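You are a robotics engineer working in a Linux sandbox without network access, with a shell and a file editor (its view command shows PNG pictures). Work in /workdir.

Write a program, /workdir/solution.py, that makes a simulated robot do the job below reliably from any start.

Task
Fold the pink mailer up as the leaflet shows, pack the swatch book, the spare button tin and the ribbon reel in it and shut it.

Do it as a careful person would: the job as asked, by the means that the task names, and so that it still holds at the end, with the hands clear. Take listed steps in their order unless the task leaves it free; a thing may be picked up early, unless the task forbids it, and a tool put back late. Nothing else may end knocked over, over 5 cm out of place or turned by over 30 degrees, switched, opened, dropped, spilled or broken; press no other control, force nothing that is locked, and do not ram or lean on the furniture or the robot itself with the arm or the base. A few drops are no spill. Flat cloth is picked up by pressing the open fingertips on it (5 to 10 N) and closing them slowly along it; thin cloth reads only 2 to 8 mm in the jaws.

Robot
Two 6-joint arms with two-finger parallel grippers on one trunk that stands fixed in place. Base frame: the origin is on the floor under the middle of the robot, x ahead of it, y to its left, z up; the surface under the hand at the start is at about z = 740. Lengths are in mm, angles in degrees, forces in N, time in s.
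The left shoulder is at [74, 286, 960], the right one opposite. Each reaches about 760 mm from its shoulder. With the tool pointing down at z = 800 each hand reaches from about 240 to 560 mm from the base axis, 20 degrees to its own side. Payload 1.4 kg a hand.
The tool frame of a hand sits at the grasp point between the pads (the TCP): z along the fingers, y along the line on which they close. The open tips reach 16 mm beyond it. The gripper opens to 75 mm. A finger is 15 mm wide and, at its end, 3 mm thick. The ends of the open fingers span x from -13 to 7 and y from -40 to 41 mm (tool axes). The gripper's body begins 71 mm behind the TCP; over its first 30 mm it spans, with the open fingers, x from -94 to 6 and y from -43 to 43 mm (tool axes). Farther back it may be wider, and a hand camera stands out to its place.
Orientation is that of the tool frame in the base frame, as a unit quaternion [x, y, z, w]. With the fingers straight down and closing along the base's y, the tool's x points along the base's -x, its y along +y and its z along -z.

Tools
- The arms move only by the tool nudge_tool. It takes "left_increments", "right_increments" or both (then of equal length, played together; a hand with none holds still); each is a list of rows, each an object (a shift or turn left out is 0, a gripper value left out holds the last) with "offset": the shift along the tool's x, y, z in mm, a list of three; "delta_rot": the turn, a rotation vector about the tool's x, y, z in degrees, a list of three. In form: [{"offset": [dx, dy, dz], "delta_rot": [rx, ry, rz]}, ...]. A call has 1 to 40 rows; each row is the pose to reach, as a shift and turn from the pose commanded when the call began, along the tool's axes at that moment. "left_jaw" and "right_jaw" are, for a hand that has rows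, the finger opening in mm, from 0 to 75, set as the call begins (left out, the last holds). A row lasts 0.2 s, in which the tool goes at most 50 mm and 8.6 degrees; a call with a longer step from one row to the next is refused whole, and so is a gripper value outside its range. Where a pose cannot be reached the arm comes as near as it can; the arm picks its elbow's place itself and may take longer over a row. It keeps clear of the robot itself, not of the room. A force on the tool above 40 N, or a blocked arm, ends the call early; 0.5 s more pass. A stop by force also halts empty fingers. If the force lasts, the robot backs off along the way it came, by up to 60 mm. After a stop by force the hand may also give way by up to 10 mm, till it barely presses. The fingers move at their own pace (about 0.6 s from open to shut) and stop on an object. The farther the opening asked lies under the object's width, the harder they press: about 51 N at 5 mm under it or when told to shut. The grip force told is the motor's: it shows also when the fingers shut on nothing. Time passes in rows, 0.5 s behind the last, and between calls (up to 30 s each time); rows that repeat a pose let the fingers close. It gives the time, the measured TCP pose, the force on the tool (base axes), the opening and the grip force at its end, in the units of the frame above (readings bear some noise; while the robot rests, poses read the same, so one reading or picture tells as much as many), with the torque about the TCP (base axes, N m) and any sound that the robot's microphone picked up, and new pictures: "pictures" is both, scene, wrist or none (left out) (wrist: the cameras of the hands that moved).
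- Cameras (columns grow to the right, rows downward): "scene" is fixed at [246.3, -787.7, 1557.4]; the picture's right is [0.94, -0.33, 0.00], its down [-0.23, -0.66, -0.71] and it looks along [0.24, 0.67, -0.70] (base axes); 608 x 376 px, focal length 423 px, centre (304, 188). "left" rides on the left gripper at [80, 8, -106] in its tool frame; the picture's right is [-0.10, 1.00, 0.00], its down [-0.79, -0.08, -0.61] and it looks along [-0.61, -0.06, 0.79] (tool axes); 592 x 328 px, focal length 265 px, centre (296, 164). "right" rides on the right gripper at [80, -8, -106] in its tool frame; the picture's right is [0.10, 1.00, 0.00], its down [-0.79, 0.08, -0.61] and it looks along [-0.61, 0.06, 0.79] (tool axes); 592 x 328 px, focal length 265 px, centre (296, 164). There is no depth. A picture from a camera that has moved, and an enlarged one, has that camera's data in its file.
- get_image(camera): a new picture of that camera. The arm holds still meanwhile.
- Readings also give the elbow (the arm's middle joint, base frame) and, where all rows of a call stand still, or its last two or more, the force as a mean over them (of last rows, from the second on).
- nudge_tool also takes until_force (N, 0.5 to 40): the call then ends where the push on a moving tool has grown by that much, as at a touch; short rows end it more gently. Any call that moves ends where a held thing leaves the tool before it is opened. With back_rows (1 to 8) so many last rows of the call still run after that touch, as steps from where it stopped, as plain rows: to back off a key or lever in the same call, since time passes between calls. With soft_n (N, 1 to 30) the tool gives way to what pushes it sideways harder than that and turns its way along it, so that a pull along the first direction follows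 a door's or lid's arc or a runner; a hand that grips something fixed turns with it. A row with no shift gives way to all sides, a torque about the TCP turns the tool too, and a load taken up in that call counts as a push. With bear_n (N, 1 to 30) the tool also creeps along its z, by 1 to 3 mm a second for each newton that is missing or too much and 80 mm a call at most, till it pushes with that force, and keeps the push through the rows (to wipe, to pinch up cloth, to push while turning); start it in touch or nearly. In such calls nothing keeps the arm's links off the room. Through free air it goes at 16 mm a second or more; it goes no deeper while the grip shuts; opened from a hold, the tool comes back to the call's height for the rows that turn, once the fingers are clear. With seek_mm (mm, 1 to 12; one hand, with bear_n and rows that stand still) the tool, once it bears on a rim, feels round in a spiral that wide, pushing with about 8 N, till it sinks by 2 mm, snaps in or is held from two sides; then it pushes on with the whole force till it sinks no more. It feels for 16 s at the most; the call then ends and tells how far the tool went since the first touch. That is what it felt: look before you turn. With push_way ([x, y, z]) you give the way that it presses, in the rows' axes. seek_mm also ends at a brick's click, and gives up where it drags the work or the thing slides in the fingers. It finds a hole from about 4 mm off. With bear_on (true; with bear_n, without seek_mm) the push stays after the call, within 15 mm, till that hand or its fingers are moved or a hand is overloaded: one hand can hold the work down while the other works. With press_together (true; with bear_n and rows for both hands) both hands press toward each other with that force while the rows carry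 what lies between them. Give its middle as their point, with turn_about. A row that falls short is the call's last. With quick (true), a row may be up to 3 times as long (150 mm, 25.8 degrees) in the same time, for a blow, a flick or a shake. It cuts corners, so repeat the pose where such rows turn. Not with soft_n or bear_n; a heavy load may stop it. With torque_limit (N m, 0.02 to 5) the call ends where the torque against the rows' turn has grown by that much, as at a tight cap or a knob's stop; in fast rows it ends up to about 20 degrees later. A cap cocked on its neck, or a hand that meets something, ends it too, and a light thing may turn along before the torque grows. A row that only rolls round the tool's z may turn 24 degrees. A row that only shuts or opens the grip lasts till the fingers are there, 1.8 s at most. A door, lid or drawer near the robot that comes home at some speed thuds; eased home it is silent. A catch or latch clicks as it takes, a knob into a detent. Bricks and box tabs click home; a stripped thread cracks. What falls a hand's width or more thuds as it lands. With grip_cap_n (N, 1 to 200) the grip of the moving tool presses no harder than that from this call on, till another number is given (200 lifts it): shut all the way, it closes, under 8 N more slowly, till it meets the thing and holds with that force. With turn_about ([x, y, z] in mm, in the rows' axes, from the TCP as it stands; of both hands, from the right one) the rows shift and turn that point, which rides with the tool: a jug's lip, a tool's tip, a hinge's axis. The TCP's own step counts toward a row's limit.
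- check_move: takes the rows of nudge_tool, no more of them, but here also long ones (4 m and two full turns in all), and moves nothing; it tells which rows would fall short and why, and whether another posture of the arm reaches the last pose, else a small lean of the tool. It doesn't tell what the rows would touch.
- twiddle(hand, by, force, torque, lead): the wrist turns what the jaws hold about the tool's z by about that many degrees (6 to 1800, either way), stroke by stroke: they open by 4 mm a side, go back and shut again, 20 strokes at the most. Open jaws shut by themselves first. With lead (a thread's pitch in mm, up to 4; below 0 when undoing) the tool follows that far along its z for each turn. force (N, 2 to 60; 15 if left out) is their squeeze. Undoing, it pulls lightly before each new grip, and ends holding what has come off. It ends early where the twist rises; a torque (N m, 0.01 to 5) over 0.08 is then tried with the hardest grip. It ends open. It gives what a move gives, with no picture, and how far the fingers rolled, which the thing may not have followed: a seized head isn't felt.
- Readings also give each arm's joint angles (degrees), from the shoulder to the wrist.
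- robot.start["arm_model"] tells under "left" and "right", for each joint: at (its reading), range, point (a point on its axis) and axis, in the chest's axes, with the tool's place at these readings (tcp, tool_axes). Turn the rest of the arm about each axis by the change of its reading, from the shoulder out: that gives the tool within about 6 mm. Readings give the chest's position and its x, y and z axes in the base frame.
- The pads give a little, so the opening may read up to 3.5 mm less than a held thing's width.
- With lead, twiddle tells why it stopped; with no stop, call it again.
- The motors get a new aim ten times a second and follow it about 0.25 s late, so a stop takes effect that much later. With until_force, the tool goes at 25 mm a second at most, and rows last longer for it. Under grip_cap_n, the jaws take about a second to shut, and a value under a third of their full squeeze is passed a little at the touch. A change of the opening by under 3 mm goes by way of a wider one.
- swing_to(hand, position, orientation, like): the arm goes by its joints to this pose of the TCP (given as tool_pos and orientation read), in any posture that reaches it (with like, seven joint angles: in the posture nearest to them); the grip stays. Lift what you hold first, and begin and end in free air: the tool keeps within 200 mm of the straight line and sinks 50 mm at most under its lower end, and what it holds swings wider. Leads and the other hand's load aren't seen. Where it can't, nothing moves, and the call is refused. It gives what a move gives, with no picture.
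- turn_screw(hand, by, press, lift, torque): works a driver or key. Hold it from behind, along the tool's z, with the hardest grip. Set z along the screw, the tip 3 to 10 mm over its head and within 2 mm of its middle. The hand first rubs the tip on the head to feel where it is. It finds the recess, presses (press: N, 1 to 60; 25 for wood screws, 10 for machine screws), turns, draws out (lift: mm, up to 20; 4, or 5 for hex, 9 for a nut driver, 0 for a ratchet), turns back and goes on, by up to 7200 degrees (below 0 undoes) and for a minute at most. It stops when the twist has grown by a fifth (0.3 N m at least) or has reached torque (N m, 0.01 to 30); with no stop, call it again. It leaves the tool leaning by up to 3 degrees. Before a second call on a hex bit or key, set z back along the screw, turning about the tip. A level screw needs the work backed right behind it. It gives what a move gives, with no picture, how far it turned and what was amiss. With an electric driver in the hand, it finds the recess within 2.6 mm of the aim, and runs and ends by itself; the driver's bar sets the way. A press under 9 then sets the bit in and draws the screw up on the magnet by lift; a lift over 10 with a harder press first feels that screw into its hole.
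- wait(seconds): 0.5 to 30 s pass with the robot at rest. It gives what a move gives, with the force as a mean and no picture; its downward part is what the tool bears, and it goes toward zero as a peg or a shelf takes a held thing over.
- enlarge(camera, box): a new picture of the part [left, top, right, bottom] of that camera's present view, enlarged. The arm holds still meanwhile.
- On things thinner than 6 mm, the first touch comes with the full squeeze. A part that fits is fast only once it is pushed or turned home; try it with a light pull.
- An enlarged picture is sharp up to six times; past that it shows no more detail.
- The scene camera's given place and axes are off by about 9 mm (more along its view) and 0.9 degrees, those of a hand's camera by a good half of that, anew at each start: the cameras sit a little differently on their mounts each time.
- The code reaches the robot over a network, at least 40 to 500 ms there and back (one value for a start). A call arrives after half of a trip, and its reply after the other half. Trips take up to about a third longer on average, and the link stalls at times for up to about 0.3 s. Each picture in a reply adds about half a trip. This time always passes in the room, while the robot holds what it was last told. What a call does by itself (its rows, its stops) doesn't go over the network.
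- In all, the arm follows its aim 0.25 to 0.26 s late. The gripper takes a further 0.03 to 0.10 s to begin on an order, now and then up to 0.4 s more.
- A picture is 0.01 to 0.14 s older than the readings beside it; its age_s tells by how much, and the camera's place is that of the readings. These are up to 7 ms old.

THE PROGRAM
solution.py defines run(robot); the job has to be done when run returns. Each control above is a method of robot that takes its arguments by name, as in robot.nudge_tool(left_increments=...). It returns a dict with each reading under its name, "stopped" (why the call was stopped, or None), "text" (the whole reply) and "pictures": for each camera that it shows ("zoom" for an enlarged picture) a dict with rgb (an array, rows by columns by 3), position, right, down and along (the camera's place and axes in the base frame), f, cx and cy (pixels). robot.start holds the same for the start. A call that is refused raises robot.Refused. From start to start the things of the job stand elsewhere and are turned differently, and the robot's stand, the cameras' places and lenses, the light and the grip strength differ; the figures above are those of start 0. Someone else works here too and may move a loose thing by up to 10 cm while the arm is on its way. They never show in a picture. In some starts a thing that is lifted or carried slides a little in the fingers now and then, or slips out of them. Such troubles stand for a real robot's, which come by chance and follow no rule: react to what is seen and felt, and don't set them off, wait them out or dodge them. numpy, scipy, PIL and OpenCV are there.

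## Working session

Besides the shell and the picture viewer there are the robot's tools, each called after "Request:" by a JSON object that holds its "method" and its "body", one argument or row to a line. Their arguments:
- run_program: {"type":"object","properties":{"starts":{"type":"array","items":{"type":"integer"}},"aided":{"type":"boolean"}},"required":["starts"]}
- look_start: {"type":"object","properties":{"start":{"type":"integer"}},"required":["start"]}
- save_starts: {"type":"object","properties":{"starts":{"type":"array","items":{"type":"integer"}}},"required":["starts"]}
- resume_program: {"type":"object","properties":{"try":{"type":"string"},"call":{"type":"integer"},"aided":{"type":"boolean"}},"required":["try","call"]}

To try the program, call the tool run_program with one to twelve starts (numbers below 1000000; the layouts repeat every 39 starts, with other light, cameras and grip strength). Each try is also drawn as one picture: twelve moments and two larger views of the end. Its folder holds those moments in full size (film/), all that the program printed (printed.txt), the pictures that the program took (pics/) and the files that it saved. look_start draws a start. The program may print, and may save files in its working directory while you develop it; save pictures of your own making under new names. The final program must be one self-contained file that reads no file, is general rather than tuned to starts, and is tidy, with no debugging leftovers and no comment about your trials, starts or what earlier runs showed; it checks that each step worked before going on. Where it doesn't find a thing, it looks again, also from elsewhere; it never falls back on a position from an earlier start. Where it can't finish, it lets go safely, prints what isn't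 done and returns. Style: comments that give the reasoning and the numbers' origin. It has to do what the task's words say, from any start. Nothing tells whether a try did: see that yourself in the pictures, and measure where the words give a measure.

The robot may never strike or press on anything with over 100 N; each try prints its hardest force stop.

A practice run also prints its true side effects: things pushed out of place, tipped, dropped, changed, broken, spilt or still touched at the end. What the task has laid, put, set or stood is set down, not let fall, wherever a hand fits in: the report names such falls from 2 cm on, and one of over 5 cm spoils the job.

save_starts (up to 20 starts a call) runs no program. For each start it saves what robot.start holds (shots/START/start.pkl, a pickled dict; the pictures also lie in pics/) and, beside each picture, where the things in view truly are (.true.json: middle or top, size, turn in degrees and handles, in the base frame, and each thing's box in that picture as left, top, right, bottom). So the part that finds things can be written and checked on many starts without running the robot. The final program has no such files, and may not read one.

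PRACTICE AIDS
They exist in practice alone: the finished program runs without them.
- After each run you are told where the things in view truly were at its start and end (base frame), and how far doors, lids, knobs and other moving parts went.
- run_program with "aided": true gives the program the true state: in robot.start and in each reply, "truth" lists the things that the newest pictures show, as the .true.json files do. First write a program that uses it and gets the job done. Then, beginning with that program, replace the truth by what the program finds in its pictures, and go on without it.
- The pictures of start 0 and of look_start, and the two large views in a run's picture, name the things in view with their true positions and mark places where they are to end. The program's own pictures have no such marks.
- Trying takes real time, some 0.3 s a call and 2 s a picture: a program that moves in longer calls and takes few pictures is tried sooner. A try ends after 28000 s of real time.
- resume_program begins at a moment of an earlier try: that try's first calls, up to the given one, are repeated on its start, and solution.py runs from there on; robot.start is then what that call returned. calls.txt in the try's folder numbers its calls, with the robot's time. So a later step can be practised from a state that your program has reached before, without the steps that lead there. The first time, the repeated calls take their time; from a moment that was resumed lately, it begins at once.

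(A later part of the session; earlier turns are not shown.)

```bash
cd /workdir; cat src/a_geom.py src/b_arm.py src/c_motion.py src/d_blank.py
```

```text
import contextlib
import copy
import math
import re

import cv2
import numpy as np
from scipy.spatial.transform import Rotation

# ---------------------------------------------------------------- geometry helpers

EX, EY, EZ = np.eye(3)


def rot(vector):
    """Rotation matrix of a rotation vector in degrees."""
    return cv2.Rodrigues(np.radians(np.asarray(vector, float)))[0]


def rotvec(matrix):
    return np.degrees(Rotation.from_matrix(matrix[:3, :3]).as_rotvec())


def pose(matrix=None, origin=(0, 0, 0)):
    out = np.eye(4)
    if matrix is not None:
        out[:3, :3] = matrix
    out[:3, 3] = origin
    return out


def inverse(frame):
    return pose(frame[:3, :3].T, -frame[:3, :3].T @ frame[:3, 3])


def apply(frame, points):
    return np.asarray(points, float) @ frame[:3, :3].T + frame[:3, 3]


def shifted(frame, shift):
    return pose(frame[:3, :3], frame[:3, 3] + shift)


def turn_about(point, vector):
    matrix = rot(vector)
    return pose(matrix, point - matrix @ point)


def unit(vector):
    vector = np.asarray(vector, float)
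    return vector / np.linalg.norm(vector, axis=-1, keepdims=True)


def wrap(angle):
    return (angle + 180) % 360 - 180


def sind(angle):
    return math.sin(math.radians(angle))


def cosd(angle):
    return math.cos(math.radians(angle))


def between(first, second, share):
    step = rotvec(first[:3, :3].T @ second[:3, :3])
    return pose(first[:3, :3] @ rot(share * step), first[:3, 3] + share * (second[:3, 3] - first[:3, 3]))


def distance(first, second):
    """How far two poses lie apart: (mm, degrees)."""
    return (np.linalg.norm(first[:3, 3] - second[:3, 3]),
            np.linalg.norm(rotvec(first[:3, :3].T @ second[:3, :3])))


ALL_ROUND = unit([way for way in np.mgrid[-1:2, -1:2, -1:2].reshape(3, -1).T if way.any()])


class Trouble(Exception):
    """A step did not work."""


class Stopped(Trouble):
    """The robot ended a move because the hand met something."""


# ---------------------------------------------------------------- arm model

# Link lengths and joint ranges are those of robot.start["arm_model"].
SIDES = {"left": 1, "right": -1}
JOINT_RANGE = np.array([[-148, 173], [-88, 118], [22, 175], [-88, 88], [2, 178], [-118, 118.]])
UPPER_ARM, FOREARM, FOREARM_RISE, WRIST, HAND, HAND_OFFSET = 264, 245, 60, 74, 166.3, 44
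TOOL_AT_ZERO = np.array([[0, 0, 1.], [0, 1, 0], [-1, 0, 0]])
DOWN = np.diag([-1., 1, -1])
TIP = 16                                    # the fingertips reach this far beyond the TCP
# Degrees by which friction keeps each joint behind its aim, and the joints' stiffness in N mm a degree.
FRICTION_LAG = np.array([0.25, 0.6, 0.55, 0.35, 0.42, 0.42])
STIFFNESS = np.radians([80e3, 80e3, 80e3, 10e3, 10e3, 10e3])
# One sigma of what is unknown of an arm: joint zeros (deg), camera mount (deg, mm), sag (deg a N m),
# play under gravity (deg), link lengths (mm), stand (deg, mm), play behind the last motion (deg).
ARM_SIGMA = np.r_[0.7, 0.8, 1.2, 4, 2, 4, [0.5] * 3, [3.5] * 3, 0.07, 0.2, 0.5, 0.8, 0.06, 0.1, 0.15, 0.15,
                  [2] * 3, 0.4, 0.6, 0.2, 12, 6, 3, [0.06] * 6]
PLAY = np.array([0.15, 0.05, 0.02, 0.05, 0.1, 0.1])
# The stand that carries the arms, with the margin that the robot keeps from it (found with check_move).
STAND_X, STAND_Z = 160, 860
OWN_ARM = 80                                # the camera stays this far from the middle of its own shoulder and upper arm
WALL = 540                                  # until the table's ends have been seen, the hands stay this near its middle
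# Balls (tool x, y, z, radius) that cover the camera, the gripper's body and the wrist.
HAND_BALLS = np.array([[87, 0, -115, 24], [-75, 30, -80, 20], [-75, -30, -80, 20], [-15, 30, -80, 20],
                       [-15, -30, -80, 20], [-44, 0, -115, 38], [-44, 0, -166, 48]])


def chain(side, q, stretch=(0, 0, 0)):
    """Tool pose, and a point on and the direction of each joint's axis."""
    foot = np.array([60, 300. * side, 960])
    turned = rot([0, 0, -side * q[0]])
    shoulder = foot + 20 * turned[:, 0]
    across = turned[:, 1]
    elbow = shoulder + turned @ rot([0, q[1], 0]) @ [0, 0, UPPER_ARM + stretch[0]]
    wrist = elbow + turned @ rot([0, q[1] + q[2] - 90, 0]) @ [FOREARM + stretch[1], 0, FOREARM_RISE]
    pitched = turned @ rot([0, q[1] + q[2] + q[3] - 90, 0])
    knuckle = wrist + (WRIST + stretch[2]) * pitched[:, 0]
    hand = pitched @ rot([0, 0, side * (q[4] - 90)]) @ rot([-side * q[5], 0, 0])
    tool = pose(hand @ TOOL_AT_ZERO, knuckle + hand @ [HAND, 0, -HAND_OFFSET])
    return (tool, np.array([foot, shoulder, elbow, wrist, knuckle, knuckle]),
            np.array([-side * EZ, across, across, across, side * pitched[:, 2], -side * hand[:, 0]]))


def joints_for(side, tool):
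    """Joint angles for a tool pose (elbow up), and the room left to the nearest limit (below 0: out of reach)."""
    knuckle = tool[:3, 3] - HAND * tool[:3, 2] - HAND_OFFSET * tool[:3, 0] - [60, 300 * side, 960]
    azimuth = math.atan2(knuckle[1], knuckle[0])
    hand = rot([0, 0, -math.degrees(azimuth)]) @ tool[:3, :3] @ TOOL_AT_ZERO.T
    yaw = math.asin(max(-1, min(1, hand[1, 0])))
    pitch = (math.atan2(-hand[2, 0], hand[0, 0]) + math.pi / 2) % (2 * math.pi) - math.pi / 2
    roll = math.atan2(-hand[1, 2], hand[1, 1])
    out = math.hypot(knuckle[0], knuckle[1]) - 20 - WRIST * math.cos(pitch)
    up = knuckle[2] + WRIST * math.sin(pitch)
    reach, lower = math.hypot(out, up), math.hypot(FOREARM, FOREARM_RISE)
    bend = math.acos(max(-1, min(1, (reach ** 2 - UPPER_ARM ** 2 - lower ** 2) / (2 * UPPER_ARM * lower))))
    shoulder = math.atan2(out, up) - math.atan2(lower * math.sin(bend), UPPER_ARM + lower * math.cos(bend))
    elbow = bend + math.atan2(FOREARM_RISE, FOREARM)
    q = np.degrees([-side * azimuth, shoulder, elbow, pitch - shoulder - elbow + math.pi / 2,
                    math.pi / 2 + side * yaw, -side * roll])
    room = min((q - JOINT_RANGE[:, 0]).min(), (JOINT_RANGE[:, 1] - q).min())
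    return q, room - max(0, reach - UPPER_ARM - lower)


def gravity_torque(side, q):
    """Rough torque of the links' weight on each joint in N m; only its course with the posture matters."""
    tool, at, axes = chain(side, q)
    centres = np.array([(at[1] + at[2]) / 2, (at[2] + at[3]) / 2, (at[3] + at[4]) / 2,
                        at[4] + 20 * tool[:3, 2], at[4] + 80 * tool[:3, 2]])
    weights = 9.81e-3 * np.array([1.5, 1.0, 0.45, 0.4, 0.7])
    levers = np.array([weights[j - 1:] @ (centres[j - 1:] - at[j]) for j in range(1, 5)])
    return axes[1:5, 1] * levers[:, 0] - axes[1:5, 0] * levers[:, 1]


def true_pose(side, q, errors, way=0, load=None):
    """Where the tool really is at the motor angles q, if the arm has these errors (see ARM_SIGMA)."""
    load = gravity_torque(side, q) if load is None else load
    real = q + errors[:6] + (errors[29:35] - PLAY) * way
    real[1:5] += errors[12:16] * load + errors[16:20] * np.tanh(load / 0.15)
    stand = shifted(turn_about(np.array([60, 300. * side, 960]), errors[23:26]), errors[26:29])
    return stand @ chain(side, real, errors[20:23])[0]


def camera_mount(side, errors):
    """The hand camera (x right, y down, z along) in the tool frame: the stated mount plus its error."""
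    along = unit([-0.609, -0.060 * side, 0.791])
    right = unit([-0.098 * side, 0.995, 0])
    stated = pose(np.c_[right, np.cross(along, right), along], [79.6, 7.8 * side, -106])
    return stated @ pose(rot(errors[6:9]), errors[9:12])


def hand_pose(tip, yaw=0, lean=(0, 0), finger=(0, 0)):
    """Tool pose that has the point `finger` (tool x, y) of the fingers' end at `tip`.

    At yaw 0 the camera is on the -x side; lean is the way (x, y) and the angle by which the wrist leans over.
    """
    axes = rot([-lean[1], lean[0], 0]) @ rot([0, 0, yaw]) @ DOWN
    return pose(axes, np.asarray(tip, float) - axes @ [finger[0], finger[1], TIP])


class Arm:
    """One arm: what it was told, what it reads, and the errors that turn readings into true poses."""

    def __init__(self, name, reading):
        self.name, self.side, self.end = name, SIDES[name], name[0].upper()
        self.errors = np.zeros(len(ARM_SIGMA))
        self.read(reading)
        self.aim = self.q.copy()            # the joint angles of the commanded pose
        self.goal = self.q.copy()           # the same without the lead that makes up for friction
        self.way = np.zeros(6)              # the way each joint went last
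        self.push = np.zeros(3)             # the force with which the fingertips are meant to push
        self.jaw = self.opening
        self.wall = WALL                    # how far to its own side the furniture begins
        self.anchor, self.weight = None, 0  # the pose in which it holds the mailer down, and the force
        self.load = None                    # the thing that it carries

    def read(self, reading):
        stated = pose(Rotation.from_quat(reading[self.name + "_orientation"]).as_matrix(),
                      reading[self.name + "_tool_pos"])
        self.q = joints_for(self.side, stated)[0]
        self.opening = reading[self.name + "_opening"]
        self.joints = list(reading[self.name + "_joint angles"])

    def pose_at(self, q):
        return true_pose(self.side, q, self.errors)

    @property
    def pose(self):
        return true_pose(self.side, self.q, self.errors, self.way)

    @property
    def tip(self):
        return apply(self.pose, [0, 0, TIP])

    @property
    def target(self):
        return self.pose_at(self.goal - self.give(self.goal - self.give(self.goal, self.push), self.push))

    def solve(self, tool):
        """Motor angles that truly bring the tool to this pose, and their room."""
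        stated = tool
        for _ in range(3):
            stated = stated @ inverse(self.pose_at(joints_for(self.side, stated)[0])) @ tool
        return joints_for(self.side, stated)

    def room(self, tool, push=(0, 0, 0)):
        """How much room a pose leaves: degrees to the joints' ends, or half the mm to the robot and the furniture."""
        q, room = self.solve(tool)
        q = q + self.give(q, push)
        stated, at, axes = chain(self.side, q)
        room = min(room, (q - JOINT_RANGE[:, 0]).min(), (JOINT_RANGE[:, 1] - q).min())
        # Two more balls cover the wrist's motors, one of which stands out by 90 mm.
        motors, radii = [at[3], at[4] + 60 * self.side * axes[4]], np.r_[HAND_BALLS[:, 3], 45, 42]
        for frame in (tool, stated):
            x, y, z = np.r_[apply(frame, HAND_BALLS[:, :3]), motors].T
            gaps = np.minimum(np.hypot(np.maximum(x - STAND_X, 0), np.maximum(z - STAND_Z, 0)), self.wall - self.side * y)
            room = min(room, (gaps - radii).min() / 2)
        own = np.linspace([at[0] - 80 * EZ, at[1]], [at[0], at[2]], 6).reshape(-1, 3)
        return min(room, (np.linalg.norm(own - apply(stated, HAND_BALLS[0, :3]), axis=1).min() - OWN_ARM) / 2)

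    def within_reach(self, tool):
        """Motor angles for this pose, or if the joints end before it, for one turned a little about the fingertips."""
        q, room = self.solve(tool)
        if room > 1:
            return q
        tip = apply(tool, [0, 0, TIP])
        for angle in range(2, 25, 2):
            turned = max((turn_about(tip, angle * axis) @ tool for axis in ALL_ROUND), key=self.room)
            if self.room(turned) > 1:
                return self.solve(turned)[0]
        raise Trouble(f"the {self.name} hand cannot reach {np.round(tip)}")

    def give(self, q, force):
        """By how many degrees the soft joints give when the fingertips push with this force."""
        tool, at, axes = chain(self.side, q)
        return np.cross(axes, apply(tool, [0, 0, TIP]) - at) @ force / STIFFNESS

    def softness(self, q):
        """The matrix that turns a force on the fingertips into the mm by which they give."""
        tool, at, axes = chain(self.side, q)
        levers = np.cross(axes, apply(tool, [0, 0, TIP]) - at)
        return np.radians(levers.T / STIFFNESS) @ levers

    def force(self):
        """The force with which the fingertips push, from how far the joints stand off their aim."""
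        tool, at, axes = chain(self.side, self.q)
        levers = np.radians(np.cross(axes, apply(tool, [0, 0, TIP]) - at))
        scale = np.radians(1) * STIFFNESS
        return np.linalg.lstsq(levers / (scale * FRICTION_LAG)[:, None], (self.goal - self.q) / FRICTION_LAG,
                               rcond=None)[0]


# ---------------------------------------------------------------- moving

class Robot:
    """Both arms, moved along paths of true poses."""

    def __init__(self, robot):
        self.robot = robot
        self.arms = {name: Arm(name, robot.start) for name in SIDES}
        self.left, self.right = self.arms["left"], self.arms["right"]
        self.clicks = 0                     # of tabs that went home
        self.locked = set()                 # the ends (R, L) whose walls are locked
        self.box, self.angles = None, {}    # the mailer's frame and its hinges' angles, as far as they are known

    def other(self, arm):
        return self.left if arm is self.right else self.right

    def call(self, tool, **arguments):
        reply = getattr(self.robot, tool)(**arguments)
        if "left_tool_pos" in reply:
            for arm in self.arms.values():
                arm.read(reply)
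        self.clicks += reply.get("heard", "").count("click")
        return reply

    def line(self, arm, stations, step=25, turn=6, push=(0, 0, 0)):
        """Joint angles for rows along straight lines through these poses, while the push grows to `push`.

        A station is a pose, or a pose with a push of its own.
        """
        rows, last = [], arm.target
        for station in stations:
            goal, force = station if isinstance(station, tuple) else (station, push)
            force = np.asarray(force, float)
            far, angle = distance(last, goal)
            q = arm.solve(goal)[0]
            far += distance(chain(arm.side, q + arm.give(q, force - arm.push))[0], chain(arm.side, q)[0])[0]
            count = max(1, math.ceil(max(far / step, angle / turn) - 1e-3))
            for share in np.arange(1, count + 1) / count:
                q = arm.within_reach(between(last, goal, share))
                rows.append(q + arm.give(q, arm.push + share * (force - arm.push)))
            last, arm.push = goal, force
        return rows

    def lead(self, rows):
        """For each arm rows of (goal, aim, way): the aim is ahead of the goal by each joint's friction lag."""
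        led, parts = {}, 1
        for arm, path in rows.items():
            states = [(arm.goal, arm.aim, arm.way)]
            for q in path:
                way = np.clip(states[-1][2] + (q - states[-1][0]) / 0.15, -1, 1)
                states.append((q, q + FRICTION_LAG * way, way))
            tools = [chain(arm.side, aim)[0] for _, aim, _ in states]
            # A row may go 50 mm and 8.6 degrees; longer ones are split.
            parts = np.maximum(parts, np.ceil((np.array(list(map(distance, tools, tools[1:]))) / [47, 8.2]).max(1)))
            led[arm] = np.array(states)
        return {arm: [row for k, count in enumerate(parts) for row in np.linspace(*states[k:k + 2], int(count) + 1)[1:]]
                for arm, states in led.items()}

    def play(self, rows, jaws=None, rest=0, **options):
        """Send rows of joint angles, {arm: rows}."""
        jaws = jaws or {}
        rows = {**{arm: [arm.goal] for arm in jaws}, **rows}
        count = max(map(len, rows.values())) + rest
        rows = self.lead({arm: path + path[-1:] * (count - len(path)) for arm, path in rows.items()})
        moving, resumed = list(rows), 0
        while any(rows.values()):
            arguments = dict(options)
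            for arm, path in rows.items():
                back, steps = inverse(chain(arm.side, arm.aim)[0]), []
                for arm.goal, arm.aim, arm.way in path[:40]:
                    step = back @ chain(arm.side, arm.aim)[0]
                    steps.append({"offset": step[:3, 3].tolist(), "delta_rot": rotvec(step).tolist()})
                arguments[arm.name + "_increments"] = steps
                if arm in jaws:
                    arm.jaw = arguments[arm.name + "_jaw"] = float(jaws[arm])
            reply = self.call("nudge_tool", **arguments)
            stop = reply["stopped"] or next((key for key in reply if "out of reach" in key), None)
            if not stop:
                rows = {arm: path[40:] for arm, path in rows.items()}
                continue
            row = re.search(r"row (\d+)", stop)
            done = int(row.group(1)) - 1 if row else 0
            rows = {arm: [goal for goal, _, _ in rows[arm][min(done, len(rows[arm]) - 1):]] if arm in rows
                    else [arm.goal] for arm in self.arms.values()}
            for arm in rows:
                self.take_stock(arm)
            resumed += 1
            # Card that snaps away from the fingers reads as a lost hold, and it may jolt the hand that stands still.
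            # Neither is a reason to give up the move: the caller checks what came of it.
            harmless = "held thing left" in stop or any(f"({arm.name} hand)" in stop for arm in rows if arm not in moving)
            if not harmless or resumed > 4:
                for arm in rows:
                    arm.push = np.zeros(3)
                raise Stopped("a move ended early: " + stop)
            count = max(map(len, rows.values()))
            rows = self.lead({arm: list(np.linspace(arm.q, path[0], 5)[1:]) + path + path[-1:] * (count - len(path))
                              for arm, path in rows.items()})

    def take_stock(self, arm):
        """A stop changes the commanded poses of both arms by an unknown amount. An absolute order makes it known."""
        arm.aim, arm.goal, arm.way = arm.q.copy(), arm.q.copy(), np.zeros(6)
        tool = chain(arm.side, arm.aim)[0]
        with contextlib.suppress(self.robot.Refused):
            self.call("swing_to", hand=arm.name, position=tool[:3, 3].tolist(), like=arm.joints,
                      orientation=Rotation.from_matrix(tool[:3, :3]).as_quat().tolist())

    def move(self, arm, *stations, step=25, turn=6, jaw=None, rest=0, push=(0, 0, 0), **options):
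        self.play({arm: self.line(arm, stations, step, turn, push)}, None if jaw is None else {arm: jaw}, rest, **options)

    def grip(self, arm, jaw, **options):
        self.play({}, {arm: jaw}, rest=3, **options)

    def swing(self, arm, goal, jaw=None, rest=0):
        """Go to a pose by the shortest way of the joints."""
        q, far = arm.within_reach(goal), distance(arm.target, goal)
        count = int(max(np.abs(q - arm.goal).max() / 4.5, far[0] / 30, far[1] / 6)) + 1
        self.play({arm: [arm.goal + (q - arm.goal) * (k + 1) / count for k in range(count)]},
                  None if jaw is None else {arm: jaw}, rest)

    def press_on(self, arm, goal, limit, slack=1.5, tries=3):
        """Push harder, up to `limit` N, until the soft arm has really brought the fingertips to this pose."""
        for _ in range(tries):
            short = apply(goal, [0, 0, TIP]) - arm.tip
            if np.linalg.norm(short) < slack:
                return True
            push = arm.push + np.linalg.solve(arm.softness(arm.q), short)
            self.move(arm, goal, step=5, push=push * min(1, limit / np.linalg.norm(push)))
        return np.linalg.norm(apply(goal, [0, 0, TIP]) - arm.tip) < slack

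    def retreat(self, arm, goals):
        """Go to the first of these poses that leaves room enough, or as far toward it as the robot allows."""
        with contextlib.suppress(Stopped):
            self.move(arm, max(goals, key=lambda goal: min(arm.room(goal), 2)))

    def rise(self, arm, height):
        """Straight up, or as near to that as the arm reaches, till the fingertips are this high over the table."""
        target = arm.target
        up = max(0, TABLE + height - apply(target, [0, 0, TIP])[2])
        home = unit(([60, 300 * arm.side, 0] - target[:3, 3]) * [1, 1, 0])
        self.retreat(arm, [shifted(target, up * (EZ + slope * home)) for slope in (0, 0.2, -0.2, 0.5, -0.5, 1)])

    def back_off(self, arm):
        """After a stop: let go of any card, and draw the fingers out along their own line."""
        if 1 < arm.opening < 15:
            self.grip(arm, arm.opening + 15)
        self.retreat(arm, [arm.target @ pose(origin=(0, 0, -far)) for far in (70, 45, 20)])

    def park(self, arm):
        self.swing(arm, hand_pose([330, 400 * arm.side, 930], -35 * arm.side))


# ---------------------------------------------------------------- the mailer

# The mailer's frame: origin in the middle of the floor's card, x to the right wall, y to the lid, z up.
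# All measures are those of the die-cut blank, in mm.
TABLE = 740
CARD = 2.8
HALF_X, HALF_Y, HEIGHT = 93.2, 56.5, 73


class Panel:
    def __init__(self, parent, pivot, axis, outline):
        self.parent = parent
        self.pivot, self.axis = np.array([*pivot, 0.]), np.array([*axis, 0.])
        self.outline = np.array(outline, float)     # counter-clockwise, as it lies in the flat blank


def make_panels():
    def mirrored(half):
        return half + [(-x, y) for x, y in half[::-1]]

    panels = {
        "floor": Panel(None, (0, 0), (0, 0), mirrored([(93.2, -56.5), (93.2, 56.5)])),
        "front": Panel("floor", (0, -56.5), (-1, 0),
                       mirrored([(0.1, -118.3), (7.8, -121.5), (11, -129.3), (90.7, -129.3), (90.7, -56.5)])),
        "back": Panel("floor", (0, 56.5), (1, 0), mirrored([(90.6, 56.5), (90.6, 129.6)])),
        "lid": Panel("back", (0, 129.6), (1, 0), mirrored([(83, 129.6), (83, 239.2)])),
        "tuck": Panel("lid", (0, 239.2), (1, 0), mirrored(
            [(77.7, 239.2), (77.7, 283.5), (76, 291.8), (71.3, 299), (64.2, 303.9), (55.8, 305.6)])),
    }
    ear = [(90, 59.8), (138.9, 59.8), (142.9, 63.8), (142.9, 111.5), (117.5, 125.7), (90, 127.4)]
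    for end, sign in (("R", 1), ("L", -1)):
        for name, parent, outline in (
                ("back ear", "back", ear),
                ("front ear", "front", [(x, -y) for x, y in ear[::-1]]),
                ("outer", "floor", [(93.2, -56.3), (98.2, -57.9), (166.4, -57.9), (166.4, 57.9), (98.2, 57.9),
                                    (93.2, 56.3)]),
                ("top", "outer " + end, [(166.4, -53.9), (173.2, -53.9), (173.2, 53.9), (166.4, 53.9)]),
                ("inner", "top " + end, [(173.2, -53.9), (245, -50.6), (245, 50.6), (173.2, 53.9)]),
                ("wing", "lid", [(82, 132.2), (92.3, 133.6), (103.4, 137.6), (115.9, 145.4), (132.5, 161.1),
                                 (146.4, 178.5), (146.4, 210), (82, 232.8)])):
            panels[f"{name} {end}"] = Panel(parent, (sign * outline[0][0], 0), (0, -sign),
                                            [(sign * x, y) for x, y in outline][::sign])
    return panels


PANELS = make_panels()
HINGES = [name for name in PANELS if name != "floor"]


def panel_frames(angles):
    """For each panel the map from its place in the flat blank to its place when folded by these angles."""
    frames = {"floor": np.eye(4)}
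    for name in HINGES:
        panel = PANELS[name]
        frames[name] = frames[panel.parent] @ turn_about(panel.pivot, panel.axis * angles.get(name, 0))
    return frames


def box_pose(x, y, yaw):
    return pose(rot([0, 0, yaw]), [x, y, TABLE + CARD / 2])
```

```bash
cd /workdir; sed -n 1,330p src/f_ops.py
```

```text
# ---------------------------------------------------------------- handling the card

# The creases are stiff and springy: one that was bent to A degrees comes back to about 0.55 (A - 8), so a panel has
# to go to 170 to stay upright. They also hold more than the light blank weighs, so one hand keeps the mailer down
# while the other folds. The arms give by 5 to 8 mm a newton sideways; each push is therefore stated with its force.
# A "nose" is the shut fingers pushing on a panel's outer face. Yaws and leans are those that keep the gripper's
# body and its camera off the card, the robot's stand and the other hand.

FLIP_Y = np.diag([1., -1, 1, 1])
FLIP_X = np.diag([-1., 1, 1, 1])
BACK_STOP = 83.5                            # once the side walls are locked, the back ears stop the back wall here
SHUTTING_PLACE = (360, -40, -50)            # turned so, the upright lid is within the left hand's reach


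class Place:
    """A frame in which hand poses and forces are written. It may be mirrored, for the other side or hand."""

    def __init__(self, frame):
        self.frame = frame
        self.flip = FLIP_Y if np.linalg.det(frame) < 0 else np.eye(4)

    def __call__(self, tip, yaw=0, lean=(0, 0), finger=(0, 0)):
        """As hand_pose, but at yaw 0 the camera is on the -y side."""
        return self.frame @ hand_pose(tip, yaw + 90, lean, finger) @ self.flip

    def turned(self, tip, axes, finger):
        """The same with the hand's turn from upright given as a matrix."""
        axes = axes @ rot([0, 0, 90]) @ DOWN
        return self.frame @ pose(axes, np.asarray(tip, float) - axes @ [*finger, TIP]) @ self.flip

    def force(self, *force):
        return self.frame[:3, :3] @ np.array(force, float)

    def tip(self, arm):
        return apply(inverse(self.frame), arm.tip)


def point_on(name, angles, out, along, off):
    """A point `out` from a panel's hinge, at `along` on it, and `off` the card to the inside."""
    panel = PANELS[name]
    flat = panel.pivot + out * np.cross(EZ, panel.axis) + along * np.abs(panel.axis) + off * EZ
    return apply(panel_frames(angles)[name], flat)


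def normal_of(name, angles):
    return panel_frames(angles)[name][:3, 2]


class Holder(Watcher):
    """The ways to keep the mailer down, and to check a fold."""

    def side(self, arm):
        """The mailer's frame, mirrored for the left hand so that +x is always the hand's own side."""
        return Place(self.box @ (FLIP_X if arm is self.left else np.eye(4)))

    def hold(self, arm, spot, lean, force):
        """Press the mailer's floor to the table with the shut fingers."""
        at = Place(self.box)
        self.move(arm, at((*spot, 10), -90, lean), jaw=0)
        arm.anchor, arm.weight = at((*spot, 1.5), -90, lean), force
        self.press(arm)

    def press(self, arm):
        self.move(arm, arm.anchor, push=(0, 0, -arm.weight), step=7)

    def let_up(self, arm, height=20):
        """Take the push off before moving on, or the fingers would drag the card along."""
        arm.anchor = None
        self.move(arm, shifted(arm.target, 8 * EZ), step=10)
        self.move(arm, shifted(arm.target, (height - 8) * EZ))

    def pinch(self, arm):
        """Shut the fingers and tell whether there is card between them."""
        self.grip(arm, 0)
        return 1 < arm.opening < 2 * CARD

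    def handle(self, arm, up=0):
        """The upright front wall serves as a handle. Both hands fit on it at once if they lean apart."""
        return self.side(arm)((48, -HALF_Y, 50 + up), 90, (33, 0))

    def beside_handle(self, arm):
        return self.side(arm)((130, -70, 130), 70, (35, 0))

    def take_handle(self, arm):
        for _ in range(3):
            self.move(arm, self.handle(arm, 45), jaw=45)
            self.move(arm, self.handle(arm), step=10)
            if self.pinch(arm):
                arm.anchor, arm.weight, self.angles["front"] = self.handle(arm), 12, 90
                return
            self.grip(arm, 45)
            self.move(arm, self.handle(arm, 45), self.beside_handle(arm))
            self.look(arm, "front")
            self.move(arm, self.beside_handle(arm))
        raise Trouble(f"the {arm.name} hand found no front wall to hold")

    def drop_handle(self, arm):
        self.move(arm, arm.anchor, step=7)
        arm.anchor = None
        self.grip(arm, 45)
        self.move(arm, self.handle(arm, 45), self.beside_handle(arm))

    def swap_hold(self, arm):
        """This hand takes the handle over, and the other one is free to fold."""
        self.move(arm, self.side(arm)((110, -70, 130), 90, (33, 0)))
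        self.take_handle(arm)
        self.drop_handle(self.other(arm))
        self.press(arm)
        self.look(self.other(arm))

    def slide(self, arm, *places):
        """Slide the mailer by its handle through these places (x, y, yaw), and hold it down at the last."""
        for place in places:
            self.box = box_pose(*place)
            self.move(arm, self.handle(arm, 1), step=15, turn=4)
        arm.anchor = self.handle(arm)
        self.press(arm)
        self.look(self.other(arm))

    def attempt(self, fold, arm):
        """A fold may catch on the card. Then the hand backs off, and the other one takes its hold up again."""
        try:
            fold(arm)
        except Stopped:
            self.back_off(arm)
            if self.other(arm).anchor is not None:
                self.press(self.other(arm))

    def insist(self, fold, arm, hinge, usual, needed, far=220):
        """Fold and look until the panel springs back little farther than is usual, or at least stays as needed."""
        for _ in range(3):
            self.attempt(fold, arm)
            self.angles[hinge] = usual
            self.look(arm, hinge, far=far)
            if self.angles[hinge] >= (usual + needed) / 2:
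                return
        if self.angles[hinge] < needed:
            raise Trouble(f"the mailer's {hinge} panel does not stay folded")


# ---------------------------------------------------------------- the leaflet's second picture: back and front wall

class WallFolder(Holder):
    def scoop(self, arm, at):
        """Work the outer finger under a flat flap. `at` has its origin on the edge, x pointing away from the card.

        No fingertip slips under card that lies flat. But an upright pad that is pressed on the cut edge takes the
        edge up by friction; the finger then turns about its corner till it lies under the flap.
        """
        def hand(x, z, axes):
            return at.turned((x, 0, z), axes, (-6.5, -35))

        # The first lift only loosens the tuck flap's crease, which holds the most when it is new.
        upright = rot([0, 6, 0])
        self.move(arm, hand(8, 20, upright), jaw=70)
        self.move(arm, hand(6, -1, upright), step=5, push=at.force(0, 0, -1.5))
        self.move(arm, (hand(-1, -1, upright), at.force(-3, 0, -1)), (hand(-1, 18, upright), at.force(-3, 0, 0.7)),
                  (hand(-1, 1, upright), at.force(-3, 0, 0)), step=3.5)
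        corner = rot([0, 5, 0]) @ rot([-1, 0, 0]) @ rot([0, 0, 4])
        self.move(arm, hand(4, 2, upright), (hand(4, -1, corner), at.force(0, 0, -1.5)), step=5)
        self.move(arm, hand(-1, -1, corner), step=4, push=at.force(-4, 0, -1))
        spun = rot([18, 0, 0]) @ corner
        turned = rot([0, 0, -14]) @ spun
        laid = rot([0, 37, 0]) @ turned
        self.move(arm, *(hand(-1, 14, axes) for axes in (corner, spun, turned, laid)), step=4, turn=4,
                  push=at.force(-4, 0, 0.7))
        self.move(arm, hand(-17, 14, laid), step=5, push=at.force(-1, 0, 0.5))

    def raise_back(self, left):
        """Back wall, lid and tuck flap go up as one: the long lever bends the crease that is farthest away."""
        at, edge = Place(self.box), Place(self.box @ pose(rot([0, 0, 90]), (-20, 305.6, 0)) @ FLIP_Y)
        self.swing(left, edge.turned((8, 0, 80), rot([0, 6, 0]), (-6.5, -35)))
        self.scoop(left, edge)
        self.see((0, 150, 30), 300)

        def arc(angle, out=228):
            return at(point_on("back", {"back": angle}, out, -20, -1.5), -90,
                      (np.interp(angle, [5, 30], [-10, -25]), np.interp(angle, [5, 30], [42, 30])), (0, 35))

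        self.move(left, *((arc(angle), 1.2 * at.force(*normal_of("back", {"back": angle})))
                          for angle in range(10, 131, 10)), step=14)
        self.see((0, 50, 100), 300)
        self.move(left, *(arc(angle) for angle in range(120, 59, -10)), arc(50, 240), arc(48, 290), step=20)

    def crease_back(self, left):
        """The nose slides down from the tuck flap to the back wall itself and presses that well past upright."""
        at, first = Place(self.box), min(self.angles["back"] - 5, 60)

        def nose(angle, out, lean, force=0):
            angles = {"back": angle}
            sideways = np.interp(out, [80, 220, 275], [-12, -30, -40])
            return (at(point_on("back", angles, out, 0, -4), -90, (sideways, lean)),
                    force * at.force(*normal_of("back", angles)))

        self.move(left, nose(first, 275, 38), jaw=0)
        self.move(left, nose(first, 215, 42), nose(70, 205, 42), nose(85, 160, 42, 0.4), nose(95, 110, 38, 1),
                  nose(110, 70, 30, 2), nose(125, 60, 22, 3), nose(137, 60, 15, 3), step=12)
        # From 138 degrees on the ears lie on the side flaps and have to bend too, which takes about 10 N.
        last = nose(147, 60, 15, 8)
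        self.move(left, last, step=4)
        self.press_on(left, last[0], 14)
        self.see((0, 0, 60), 300)
        self.move(left, nose(125, 62, 22), nose(100, 70, 35), nose(70, 85, 52), nose(45, 130, 52), step=12)

    def fold_back(self):
        """The right hand holds the floor, lying low enough for the lid to pass over it."""
        left, right = self.left, self.right
        self.swing(right, Place(self.box)((0, -25, 70), -90, (0, -55)))
        self.hold(right, (0, -25), (0, -55), 15)
        self.insist(self.raise_back, left, "back", 57, 25, 300)
        self.let_up(right, 12)
        self.hold(right, (0, -50), (0, -55), 14)
        self.insist(self.crease_back, left, "back", 84, 68, 300)
        self.let_up(right)

    def on_lid(self, angle, out=225):
        return Place(self.box)(point_on("back", {"back": angle}, out, -20, 4), -90, (-30, 5))

    def raise_front(self, right):
        """Drawing the lid back tips the whole blank up by 20 degrees, so that the front wall can be pinched."""
        left, first = self.left, self.angles.get("front", 0) + 10

        def hand(angle, tilt=0, out=50):
            frame = turn_about(PANELS["back"].pivot, (-tilt, 0, 0))
            tip = point_on("front", {"front": angle}, out, 22 + (50 - out) / 2, 0)
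            axes = rot([90 - angle - tilt, 0, 0]) @ rot([0, -25, 0]) @ rot([0, 0, -90])
            return Place(self.box).turned(apply(frame, tip), axes, (0, 0))

        self.move(right, Place(self.box)((15, -150, 60), -90, (0, -50)))
        self.move(left, self.on_lid(68, 285), self.on_lid(100, 285), self.on_lid(100), jaw=0)
        self.move(left, *(self.on_lid(angle) for angle in (90, 80, 70, 60, 52, 46)), step=14)
        self.angles["back"] = 68            # a crease has friction: drawn back, the wall stays this much lower
        self.move(right, hand(first, 20, 95), jaw=75)
        self.move(right, hand(first, 20), step=12)
        held = self.pinch(right)
        self.see((0, 0, 60), 300)
        self.move(left, self.on_lid(60), self.on_lid(70, 285))
        if not held:
            self.move(right, hand(first, 20, 100))
            return
        # The pinch turns the wall while the table holds the floor. On the way the blank is drawn to where the
        # right hand reaches the next poses best.
        self.move(right, hand(25, 10), hand(45, 1), step=8, turn=4)
        self.box = box_pose(*self.first + [-5, -16, 3])
        self.move(right, hand(60, 1), step=10)
        self.move(right, *(hand(angle) for angle in range(75, 106, 15)), turn=5, push=(0, 0, -3))
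        self.see((0, 0, 60), 300)
        self.move(right, *(hand(angle) for angle in (90, 70, 52)))
        self.grip(right, 30)
        self.move(right, hand(52, 0, 100))

    def crease_front(self, right):
        at = Place(self.box)

        def nose(angle, force=0, out=56):
            angles = {"front": angle}
            return (at(point_on("front", angles, out, -30, -4), -90, (0, -50)),
                    force * at.force(*normal_of("front", angles)))

        self.move(right, nose(28, 0, 105), jaw=0)
        self.move(right, nose(28), nose(45), nose(60, 1), nose(80, 2), nose(95, 3), nose(110, 3), nose(125, 3),
                  nose(137, 3), step=8)
        self.move(right, nose(158, 13, 54), step=4)     # the ears hold the wall up at about 148
        self.see((0, -50, 30))
        self.move(right, nose(125), nose(100), nose(70, 0, 70), nose(55, 0, 110), step=12)

    def fold_front(self):
        left, right = self.left, self.right
        # From the usual distance the camera would see the half raised wall edge on.
        self.insist(self.raise_front, right, "front", 50, 34, 110)
        self.move(left, self.on_lid(95, 280), Place(self.box)((-55, 20, 110), -90, (-10, 0)))
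        self.hold(left, (-55, 30), (-10, 0), 18)
        self.insist(self.crease_front, right, "front", 85, 70)

    def bring_round(self):
        """Turn the mailer to face the robot, so that each hand has one side of it."""
        self.park(self.right)
        self.let_up(self.left, 90)
        self.take_handle(self.left)
        self.slide(self.left, *self.detour)


# ---------------------------------------------------------------- third to fifth picture: ears and side walls

# The poses are written for the right side ("R"); side() mirrors them for the left hand.

class SideFolder(WallFolder):
    def fold_back_ear(self, arm):
        """Two strokes, since the wrist cannot turn far enough for one: halfway from behind, the rest from the side."""
        at = self.side(arm)

        def nose(angle, force=0, out=34):
            angles = {"back": 87, "back ear R": angle}
            return (at(point_on("back ear R", angles, out, 76, -4), -22, (46, np.interp(angle, [0, 80], [-15, -25]))),
                    force * at.force(*normal_of("back ear R", angles)))

        def shove(angle, force=0, out=41):
            angles = {"back": np.interp(angle, [60, 175], [80, 58]), "back ear R": angle}   # the wall gives way too
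            return (at(point_on("back ear R", angles, out, 84, -5), 90, (46, -22)),
                    force * at.force(*normal_of("back ear R", angles)))

        self.move(arm, at((190, 40, 90), -22, (46, -15)), at((170, 88, 24), -22, (46, -15)), jaw=0)
        self.move(arm, at((125, 90, 20), -22, (46, -15)), step=12)
        self.move(arm, nose(0, 1), *(nose(angle, 2.5) for angle in (20, 40, 60, 80, 95)), step=7)
        self.move(arm, nose(70), nose(45), at((175, 40, 50), -22, (46, -20)), at((200, 0, 70), 35, (46, -20)), step=14)
        self.move(arm, at((175, 45, 50), 90, (46, -22)), shove(25, 0, 48), step=14)
        self.move(arm, shove(50), shove(70, 1), *(shove(angle, 2.2) for angle in (90, 110, 130, 150)), shove(175, 2.5),
                  step=7)
        self.see((90, 0, 30), 150)
        self.move(arm, *(shove(angle) for angle in (150, 120, 90, 60)), at((165, 10, 60), 90, (40, -10)), step=12)

    def fold_front_ear(self, arm):
        """Creasing the front wall has bent this ear outward by up to 40 degrees, so the nose starts behind that."""
        at = self.side(arm)

        def nose(angle, force=0, out=38):
            angles = {"front": 90, "front ear R": angle}
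            return (at(point_on("front ear R", angles, out, -98.5, -4), 95, (32, 12)),
                    force * at.force(*normal_of("front ear R", angles)))

        self.move(arm, at((175, -60, 70), 95, (32, 12)), at((155, -108, 50), 95, (32, 12)), nose(-50, 0, 45), jaw=0)
        self.move(arm, nose(-25), nose(0, 1), *(nose(angle, 2) for angle in range(20, 161, 20)), step=7)
        self.see((90, 0, 30), 150)
        self.move(arm, *(nose(angle) for angle in (130, 100, 60)), at((160, -30, 90), 95, (32, 12)), step=12)

    def fold_ears(self, arm):
        # The side wall takes an ear along if that stands at 68 degrees or more.
        self.insist(self.fold_back_ear, arm, "back ear " + arm.end, 91, 68)
```

```bash
cd /workdir; sed -n 331,600p src/f_ops.py; cat src/i_job.py
```

```text
        self.insist(self.fold_front_ear, arm, "front ear " + arm.end, 91, 68)

    def draw_lid(self, arm):
        """Push the leaning back wall upright again. Else its ear stands in the way of the inner wall's tabs."""
        at = self.side(arm)

        def hook(angle, x, force=0):
            angles = {"back": angle}
            return (at(point_on("back", angles, 135, x, -4), -60, (50, -5)),
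                    force * at.force(*normal_of("back", angles)))

        self.move(arm, at((185, -20, 100), 0, (40, 0)), hook(80, 175), hook(57, 170), hook(57, 125), jaw=0)
        self.move(arm, hook(75, 125), hook(95, 125, 0.5), step=12)
        self.move(arm, hook(78, 125), hook(76, 175), step=8)

    def under_flap(self, arm, outer, top, out, lean, jaw=0, force=0):
        """A fingertip on the side flap's lower face, `out` beyond the outer wall, when its hinges stand so."""
        at, angles = self.side(arm), {"outer R": outer, "top R": top}
        return (at(point_on("top R", angles, out, -22, -2), 0, (lean, -18), (0, jaw / 2 + 2)),
                force * at.force(*normal_of("top R", angles)))

    def start_side(self, arm):
        """The other hand lifts the mailer so that the nose gets under the side flap, which is then bent up a little."""
        at, other = self.side(arm), self.other(arm)
        self.move(arm, at((230, -20, 80), 0, (50, 0)), at((275, -28, 12), 0, (52, -8)), jaw=0)
        self.move(other, other.anchor, shifted(other.anchor, 32 * EZ), step=8)
        self.move(arm, at((226, -28, 8), 0, (52, -8)), step=10)
        self.move(other, other.anchor, step=8)
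        self.press(other)
        self.move(arm, *(self.under_flap(arm, angle, 0, 58, 50, 0, 1.3) for angle in (15, 30, 45, 55)), step=10)
        self.see((90, 0, 30), 200)
        self.move(arm, *(self.under_flap(arm, angle, 0, out, 50) for angle, out in ((35, 58), (20, 62), (15, 105))),
                  step=14)
        self.move(arm, at((270, -35, 130), 0, (45, 0)))

    def roll_side(self, arm):
        """Raise the flap against the ears and push it over their tops, without letting it spring back."""
        at = self.side(arm)

        def nose(*values):
            return self.under_flap(arm, *values)

        self.move(arm, at((270, -35, 130), 0, (45, 0)), nose(12, 0, 105, 50), nose(12, 0, 58, 50), jaw=0)
        self.move(arm, *(nose(angle, 0, 58, 50, 0, 1) for angle in (30, 45, 60)), step=10)
        # The jaws open: one finger goes on pushing the flap, and the other comes down outside the outer wall.
        self.move(arm, nose(60, 0, 58, 45, 68, 1), jaw=68, step=12)
        self.move(arm, nose(75, 0, 56, 40, 68, 1), nose(90, 5, 54, 35, 68, 1.5), step=10)
        self.move(arm, nose(90, 25, 52, 28, 68, 3), nose(90, 50, 50, 18, 68, 3), step=8)
        self.move(arm, nose(90, 75, 46, 6, 68, 3), nose(90, 95, 45, 0, 68, 3), step=8)
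        self.see((90, 0, 30), 200)
        self.move(arm, self.astride(arm, 113, 62, 68, 3), step=6)
        if at.tip(arm)[2] < HEIGHT - 4:     # else the outer finger stands on the wall
            self.roll_down(arm)
        self.grip(arm, max(24, arm.opening))
        self.move(arm, self.astride(arm, 102, 105, arm.jaw))

    def astride(self, arm, x, z, jaw, down=0, outward=0):
        """The open fingers astride a side wall, the outer one at x."""
        at = self.side(arm)
        return at((x, -22, z), 0, (0, -18), (0, -jaw / 2)), at.force(outward, 0, -down)

    def roll_down(self, arm):
        """The jaws close as they sink, so the inner finger follows the inner wall's arc down to the floor.

        The three layers are 9 mm thick. Squeezed so, the tabs still stand on the floor beside their slots; they
        drop in when the inner finger alone pushes the wall outward and rubs it down.
        """
        self.move(arm, self.astride(arm, 99, 56, 68, 3), step=6)
        for jaw, z in ((56, 43), (46, 31), (37, 24)):
            self.move(arm, self.astride(arm, 95, z, jaw, 2), jaw=jaw, step=6)
        for z, force in ((19, 3), (16, 4.5), (22, 3), (16, 6)):
            self.move(arm, self.astride(arm, 95, z, 28, 1), jaw=28, step=6)
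            for jaw in (18, 9):
                self.move(arm, self.astride(arm, 95, z, jaw), jaw=jaw, rest=2)
            self.see((90, 0, 30), 200)
            if self.clicks < 2:
                self.move(arm, self.astride(arm, 95, z, 9, 0, force), step=6)
                self.move(arm, self.astride(arm, 99, z, 13, 0, force), self.astride(arm, 99, z - 6, 13, 2 * force, force),
                          jaw=13, step=3, rest=1)
                self.see((90, 0, 30), 200)
                self.move(arm, arm.pose, step=6)
            if self.clicks >= 2:
                return

    def fold_side(self, arm):
        outer, top, inner = (f"{name} {arm.end}" for name in ("outer", "top", "inner"))
        self.insist(self.start_side, arm, outer, 20, 12)
        if not self.locked:                 # the first locked wall keeps the back wall upright from then on
            self.insist(self.draw_lid, arm, "back", 84, 75)
        self.ckpt("drawn" + arm.end)
        self.clicks = 0
        for _ in range(2):
            if self.clicks < 2:
                self.attempt(self.roll_side, arm)
        self.locked.add(arm.end)
        self.angles.update({outer: 90, top: 81, inner: 99, "back": BACK_STOP,
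                            "back ear " + arm.end: 90, "front ear " + arm.end: 90})
        # A click between two calls goes unheard. But only its tabs keep the wall upright once it is let go.
        self.look(arm, *[outer] * (self.clicks < 2))
        if self.angles[outer] < 80:
            raise Trouble(f"the tabs of the {arm.name} wall did not lock")
        self.angles[outer] = 90

    def fold_sides(self):
        left, right = self.left, self.right
        self.fold_ears(right)
        self.swap_hold(right)
        self.ckpt("swap1")
        self.fold_ears(left)
        self.fold_side(left)
        self.swap_hold(left)
        self.ckpt("swap2")
        self.fold_side(right)
        self.drop_handle(left)
        self.look(left)
        for arm in (left, right):
            self.park(arm)


# ---------------------------------------------------------------- sixth and seventh picture: the lid

class LidFolder(SideFolder):
    def fold_wing(self, arm):
        """The wing is pressed flat to the lid, so that it stays square and finds its way in between the side walls."""
        at = self.side(arm)

        def nose(angle, force=0, out=54):
            angles = {"back": BACK_STOP, "lid": np.interp(angle, [0, 20, 60, 100], [0, 10, 4, 0]), "wing R": angle}
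            lean = np.interp(angle, [0, 70, 172], [55, 52, 36]), np.interp(angle, [0, 70, 172], [0, -22, -48])
            return (at(point_on("wing R", angles, out, 190, -4), 45, lean),
                    force * at.force(*normal_of("wing R", angles)))

        self.move(arm, at((185, 20, 135), 45, (55, 0)), at((175, 90, 132), 45, (55, 0)), nose(-15), jaw=0)
        self.move(arm, nose(0, 1), nose(20, 3), nose(40, 3), step=7)
        self.move(arm, *(nose(angle, 2) for angle in range(60, 161, 20)), nose(175, 2.5), step=8)
        self.see((60, 50, 100), 200)
        self.move(arm, *(nose(angle) for angle in (150, 120, 90, 65)), at((160, 0, 140), 45, (52, -22)), step=12)

    def fold_tuck(self, arm):
        """The tuck flap is pinched and turned only to about 100 degrees: its spring is what will hold the lid shut."""
        at = self.side(arm)

        def hand(angle, out=30, force=0):
            angles = {"back": BACK_STOP, "tuck": angle}
            axes = rot([angle + BACK_STOP - 90, 0, 0]) @ rot([0, 35, 0]) @ rot([0, 0, 90])
            return (at.turned(point_on("tuck", angles, out, 25 + (out - 30) * 0.7, 0), axes, (0, 0)),
                    at.force(0, force, 0))

        angle, beside = self.angles.get("tuck", 0), at((170, 30, 245), 90, (40, 0))
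        self.move(arm, beside, hand(angle, 78), jaw=45)
        self.move(arm, hand(angle), step=10)
        if self.pinch(arm):
            self.move(arm, *(hand(turn, 30, 2 if turn < 50 else 1.3) for turn in (20, 40, 60, 80, 96) if turn > angle),
                      turn=4)
            self.see((0, 50, 150), 200)
            angle = 50
            self.move(arm, hand(75), hand(angle))
        self.grip(arm, 30)
        self.move(arm, hand(angle, 90), beside)

    def fold_flaps(self):
        left, right = self.left, self.right
        self.move(left, self.beside_handle(left))
        self.take_handle(left)
        self.press(left)
        self.look(right)
        self.insist(self.fold_wing, right, "wing R", 93, 81)
        self.swap_hold(right)
        self.insist(self.fold_wing, left, "wing L", 93, 81)
        self.slide(right, SHUTTING_PLACE)
        self.ckpt("wings")
        self.insist(self.fold_tuck, left, "tuck", 48, 30)
        self.drop_handle(right)
        self.look(left)

    def lid_rise(self):
        """By how many degrees the lid stands above level."""
        return 180 - self.angles["back"] - self.angles.get("lid", 0)

    def lower_lid(self, arm):
        """The open fingers straddle the tuck flap's crease: one lowers the lid, the other keeps the flap bent in.

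        The flap's end clears the front wall only if it is bent by 107 degrees or more when the lid passes 35.
        Meanwhile the other hand holds the mailer down on the top of its side wall.
        """
        at, other = self.side(arm), self.other(arm)
        self.move(other, self.side(other)((100, -10, 110), 0, (28, -15)), jaw=0)
        self.move(other, self.side(other)((90.5, -5, 82), 0, (28, -15)))
        other.anchor, other.weight = self.side(other)((90.5, -5, 74.6), 0, (28, -15)), 12
        self.press(other)

        def fork(rise, up=0, along=0, across=0, lean=None):
            back = np.interp(rise, [75, 180 - BACK_STOP], [91, BACK_STOP])
            angles = {"back": back, "lid": 180 - back - rise}
            axes = rot([82 - rise if lean is None else lean, 0, 0]) @ rot([0, 20, 0])
            tip = point_on("lid", angles, 85, 0, -1.4) + up * axes[:, 2]
            return (at.turned(tip, axes @ rot([0, 0, 90]), (0, -22)),
                    at.force(*panel_frames(angles)["lid"][:3, :3] @ [0, -along, across]))

        first = min(self.lid_rise(), 180 - BACK_STOP)
        self.move(arm, at((150, 60, 270), 90, (30, 0)), fork(first, 95), jaw=44)
        self.move(arm, fork(first, 75))
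        self.move(arm, fork(first, 45), fork(first - 4.5, 15, 2.5), fork(first - 11.5, 0, 3.3), step=7)
        self.see((0, 0, 120), 200)
        self.move(arm, *(fork(rise, 0, 3, 2.5) for rise in (75, 65) if rise < first - 11.5),
                  *(fork(rise, 0, 2.5, 1.5) for rise in (55, 45, 38) if rise < first - 11.5), turn=3)
        self.see((0, 0, 120), 200)
        self.move(arm, *(fork(rise, 0, 2.5, 1.5) for rise in (32, 27)), turn=2)
        # The flap is in. The hand rights itself, so that its outer finger stays above the front wall.
        self.move(arm, fork(23, 0, 1, 2, 42), fork(17, 0, 0, 2.5, 28), fork(8, 0, 0, 3, 20), step=5, turn=3)
        self.see((0, 0, 120), 200)
        self.move(arm, fork(11, 0, 0, 0, 20), fork(11, 50, 0, 0, 20), step=10)

    def press_lid(self, arm):
        """Press the lid home. The tuck flap has pushed the front wall out a little; the other hand sets that upright."""
        at, other = self.side(arm), self.other(arm)

        def nose(y, z=60):
            return self.side(other)((55, y, z), 80, (33, -18))

        self.move(arm, at((55, -30, 140), 90, (30, 0)), jaw=0)
        self.move(arm, at((40, -35, 95), 90, (30, 0)), step=10)
        arm.anchor, arm.weight = at((40, -35, HEIGHT), 90, (30, 0)), 12
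        self.press(arm)
        self.see((0, 0, 120), 200)
        self.move(other, self.beside_handle(other), nose(-95, 100), nose(-85), jaw=0)
        self.move(other, nose(-HALF_Y - 4), step=5, push=at.force(0, 3, 0), rest=1)
        self.see((0, 0, 120), 200)
        self.move(other, nose(-80), step=8)
        self.move(other, nose(-95, 100), self.beside_handle(other))

    def shut(self):
        left, right = self.left, self.right
        for _ in range(5):
            pressing = self.lid_rise() < 32             # the tuck flap is inside the front wall
            self.attempt(self.press_lid if pressing else self.lower_lid, left)
            self.angles.update(back=91, lid=91 if pressing else 80, tuck=88 if pressing else 96)
            for arm in (left, right):
                if arm.anchor is not None:
                    self.let_up(arm, 70)
            self.park(right)
            self.look(left, "lid")
            if pressing and self.lid_rise() < 6:        # the pictures tell a shut lid's angle to about 4 degrees
                self.park(left)
                return
        raise Trouble("the lid does not stay shut")


# ---------------------------------------------------------------- the job

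class Job(Pusher):
    def steps(self):
        """The leaflet's order. The things go in before the lid's flaps are folded, which would overhang the tray."""
        return [("clear the table", self.prepare),
                ("push the blank into place", self.push_into_place),
                ("raise the back wall", self.fold_back),
                ("raise the front wall", self.fold_front),
                ("turn the mailer round", self.bring_round),
                ("fold and lock the side walls", self.fold_sides),
                ("pack the three things", self.pack_all),
                ("fold the lid's wings and tuck flap", self.fold_flaps),
                ("shut the lid", self.shut)]

    def prepare(self):
        views = self.calibrate()
        self.plan_places(views)
        self.find_things(views)
        self.clear_table()

    def let_go(self):
        """Set down what is carried, take any push off, and lift both hands clear."""
        for arm in self.arms.values():
            with contextlib.suppress(Trouble, self.robot.Refused):
                if arm.load:
                    self.put_back(arm.load)
                self.move(arm, arm.pose, step=7)
                self.back_off(arm)
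                self.rise(arm, 150)


def run(robot):
    job = Job(robot)
    steps = job.steps()
    for number, (_, step) in enumerate(steps):
        try:
            step()
        except (Trouble, robot.Refused) as trouble:
            job.let_go()
            print(f"Stopped, because {trouble}. Not done:", "; ".join(name for name, _ in steps[number:]))
            return
    print("The mailer is folded, packed and shut.")
```

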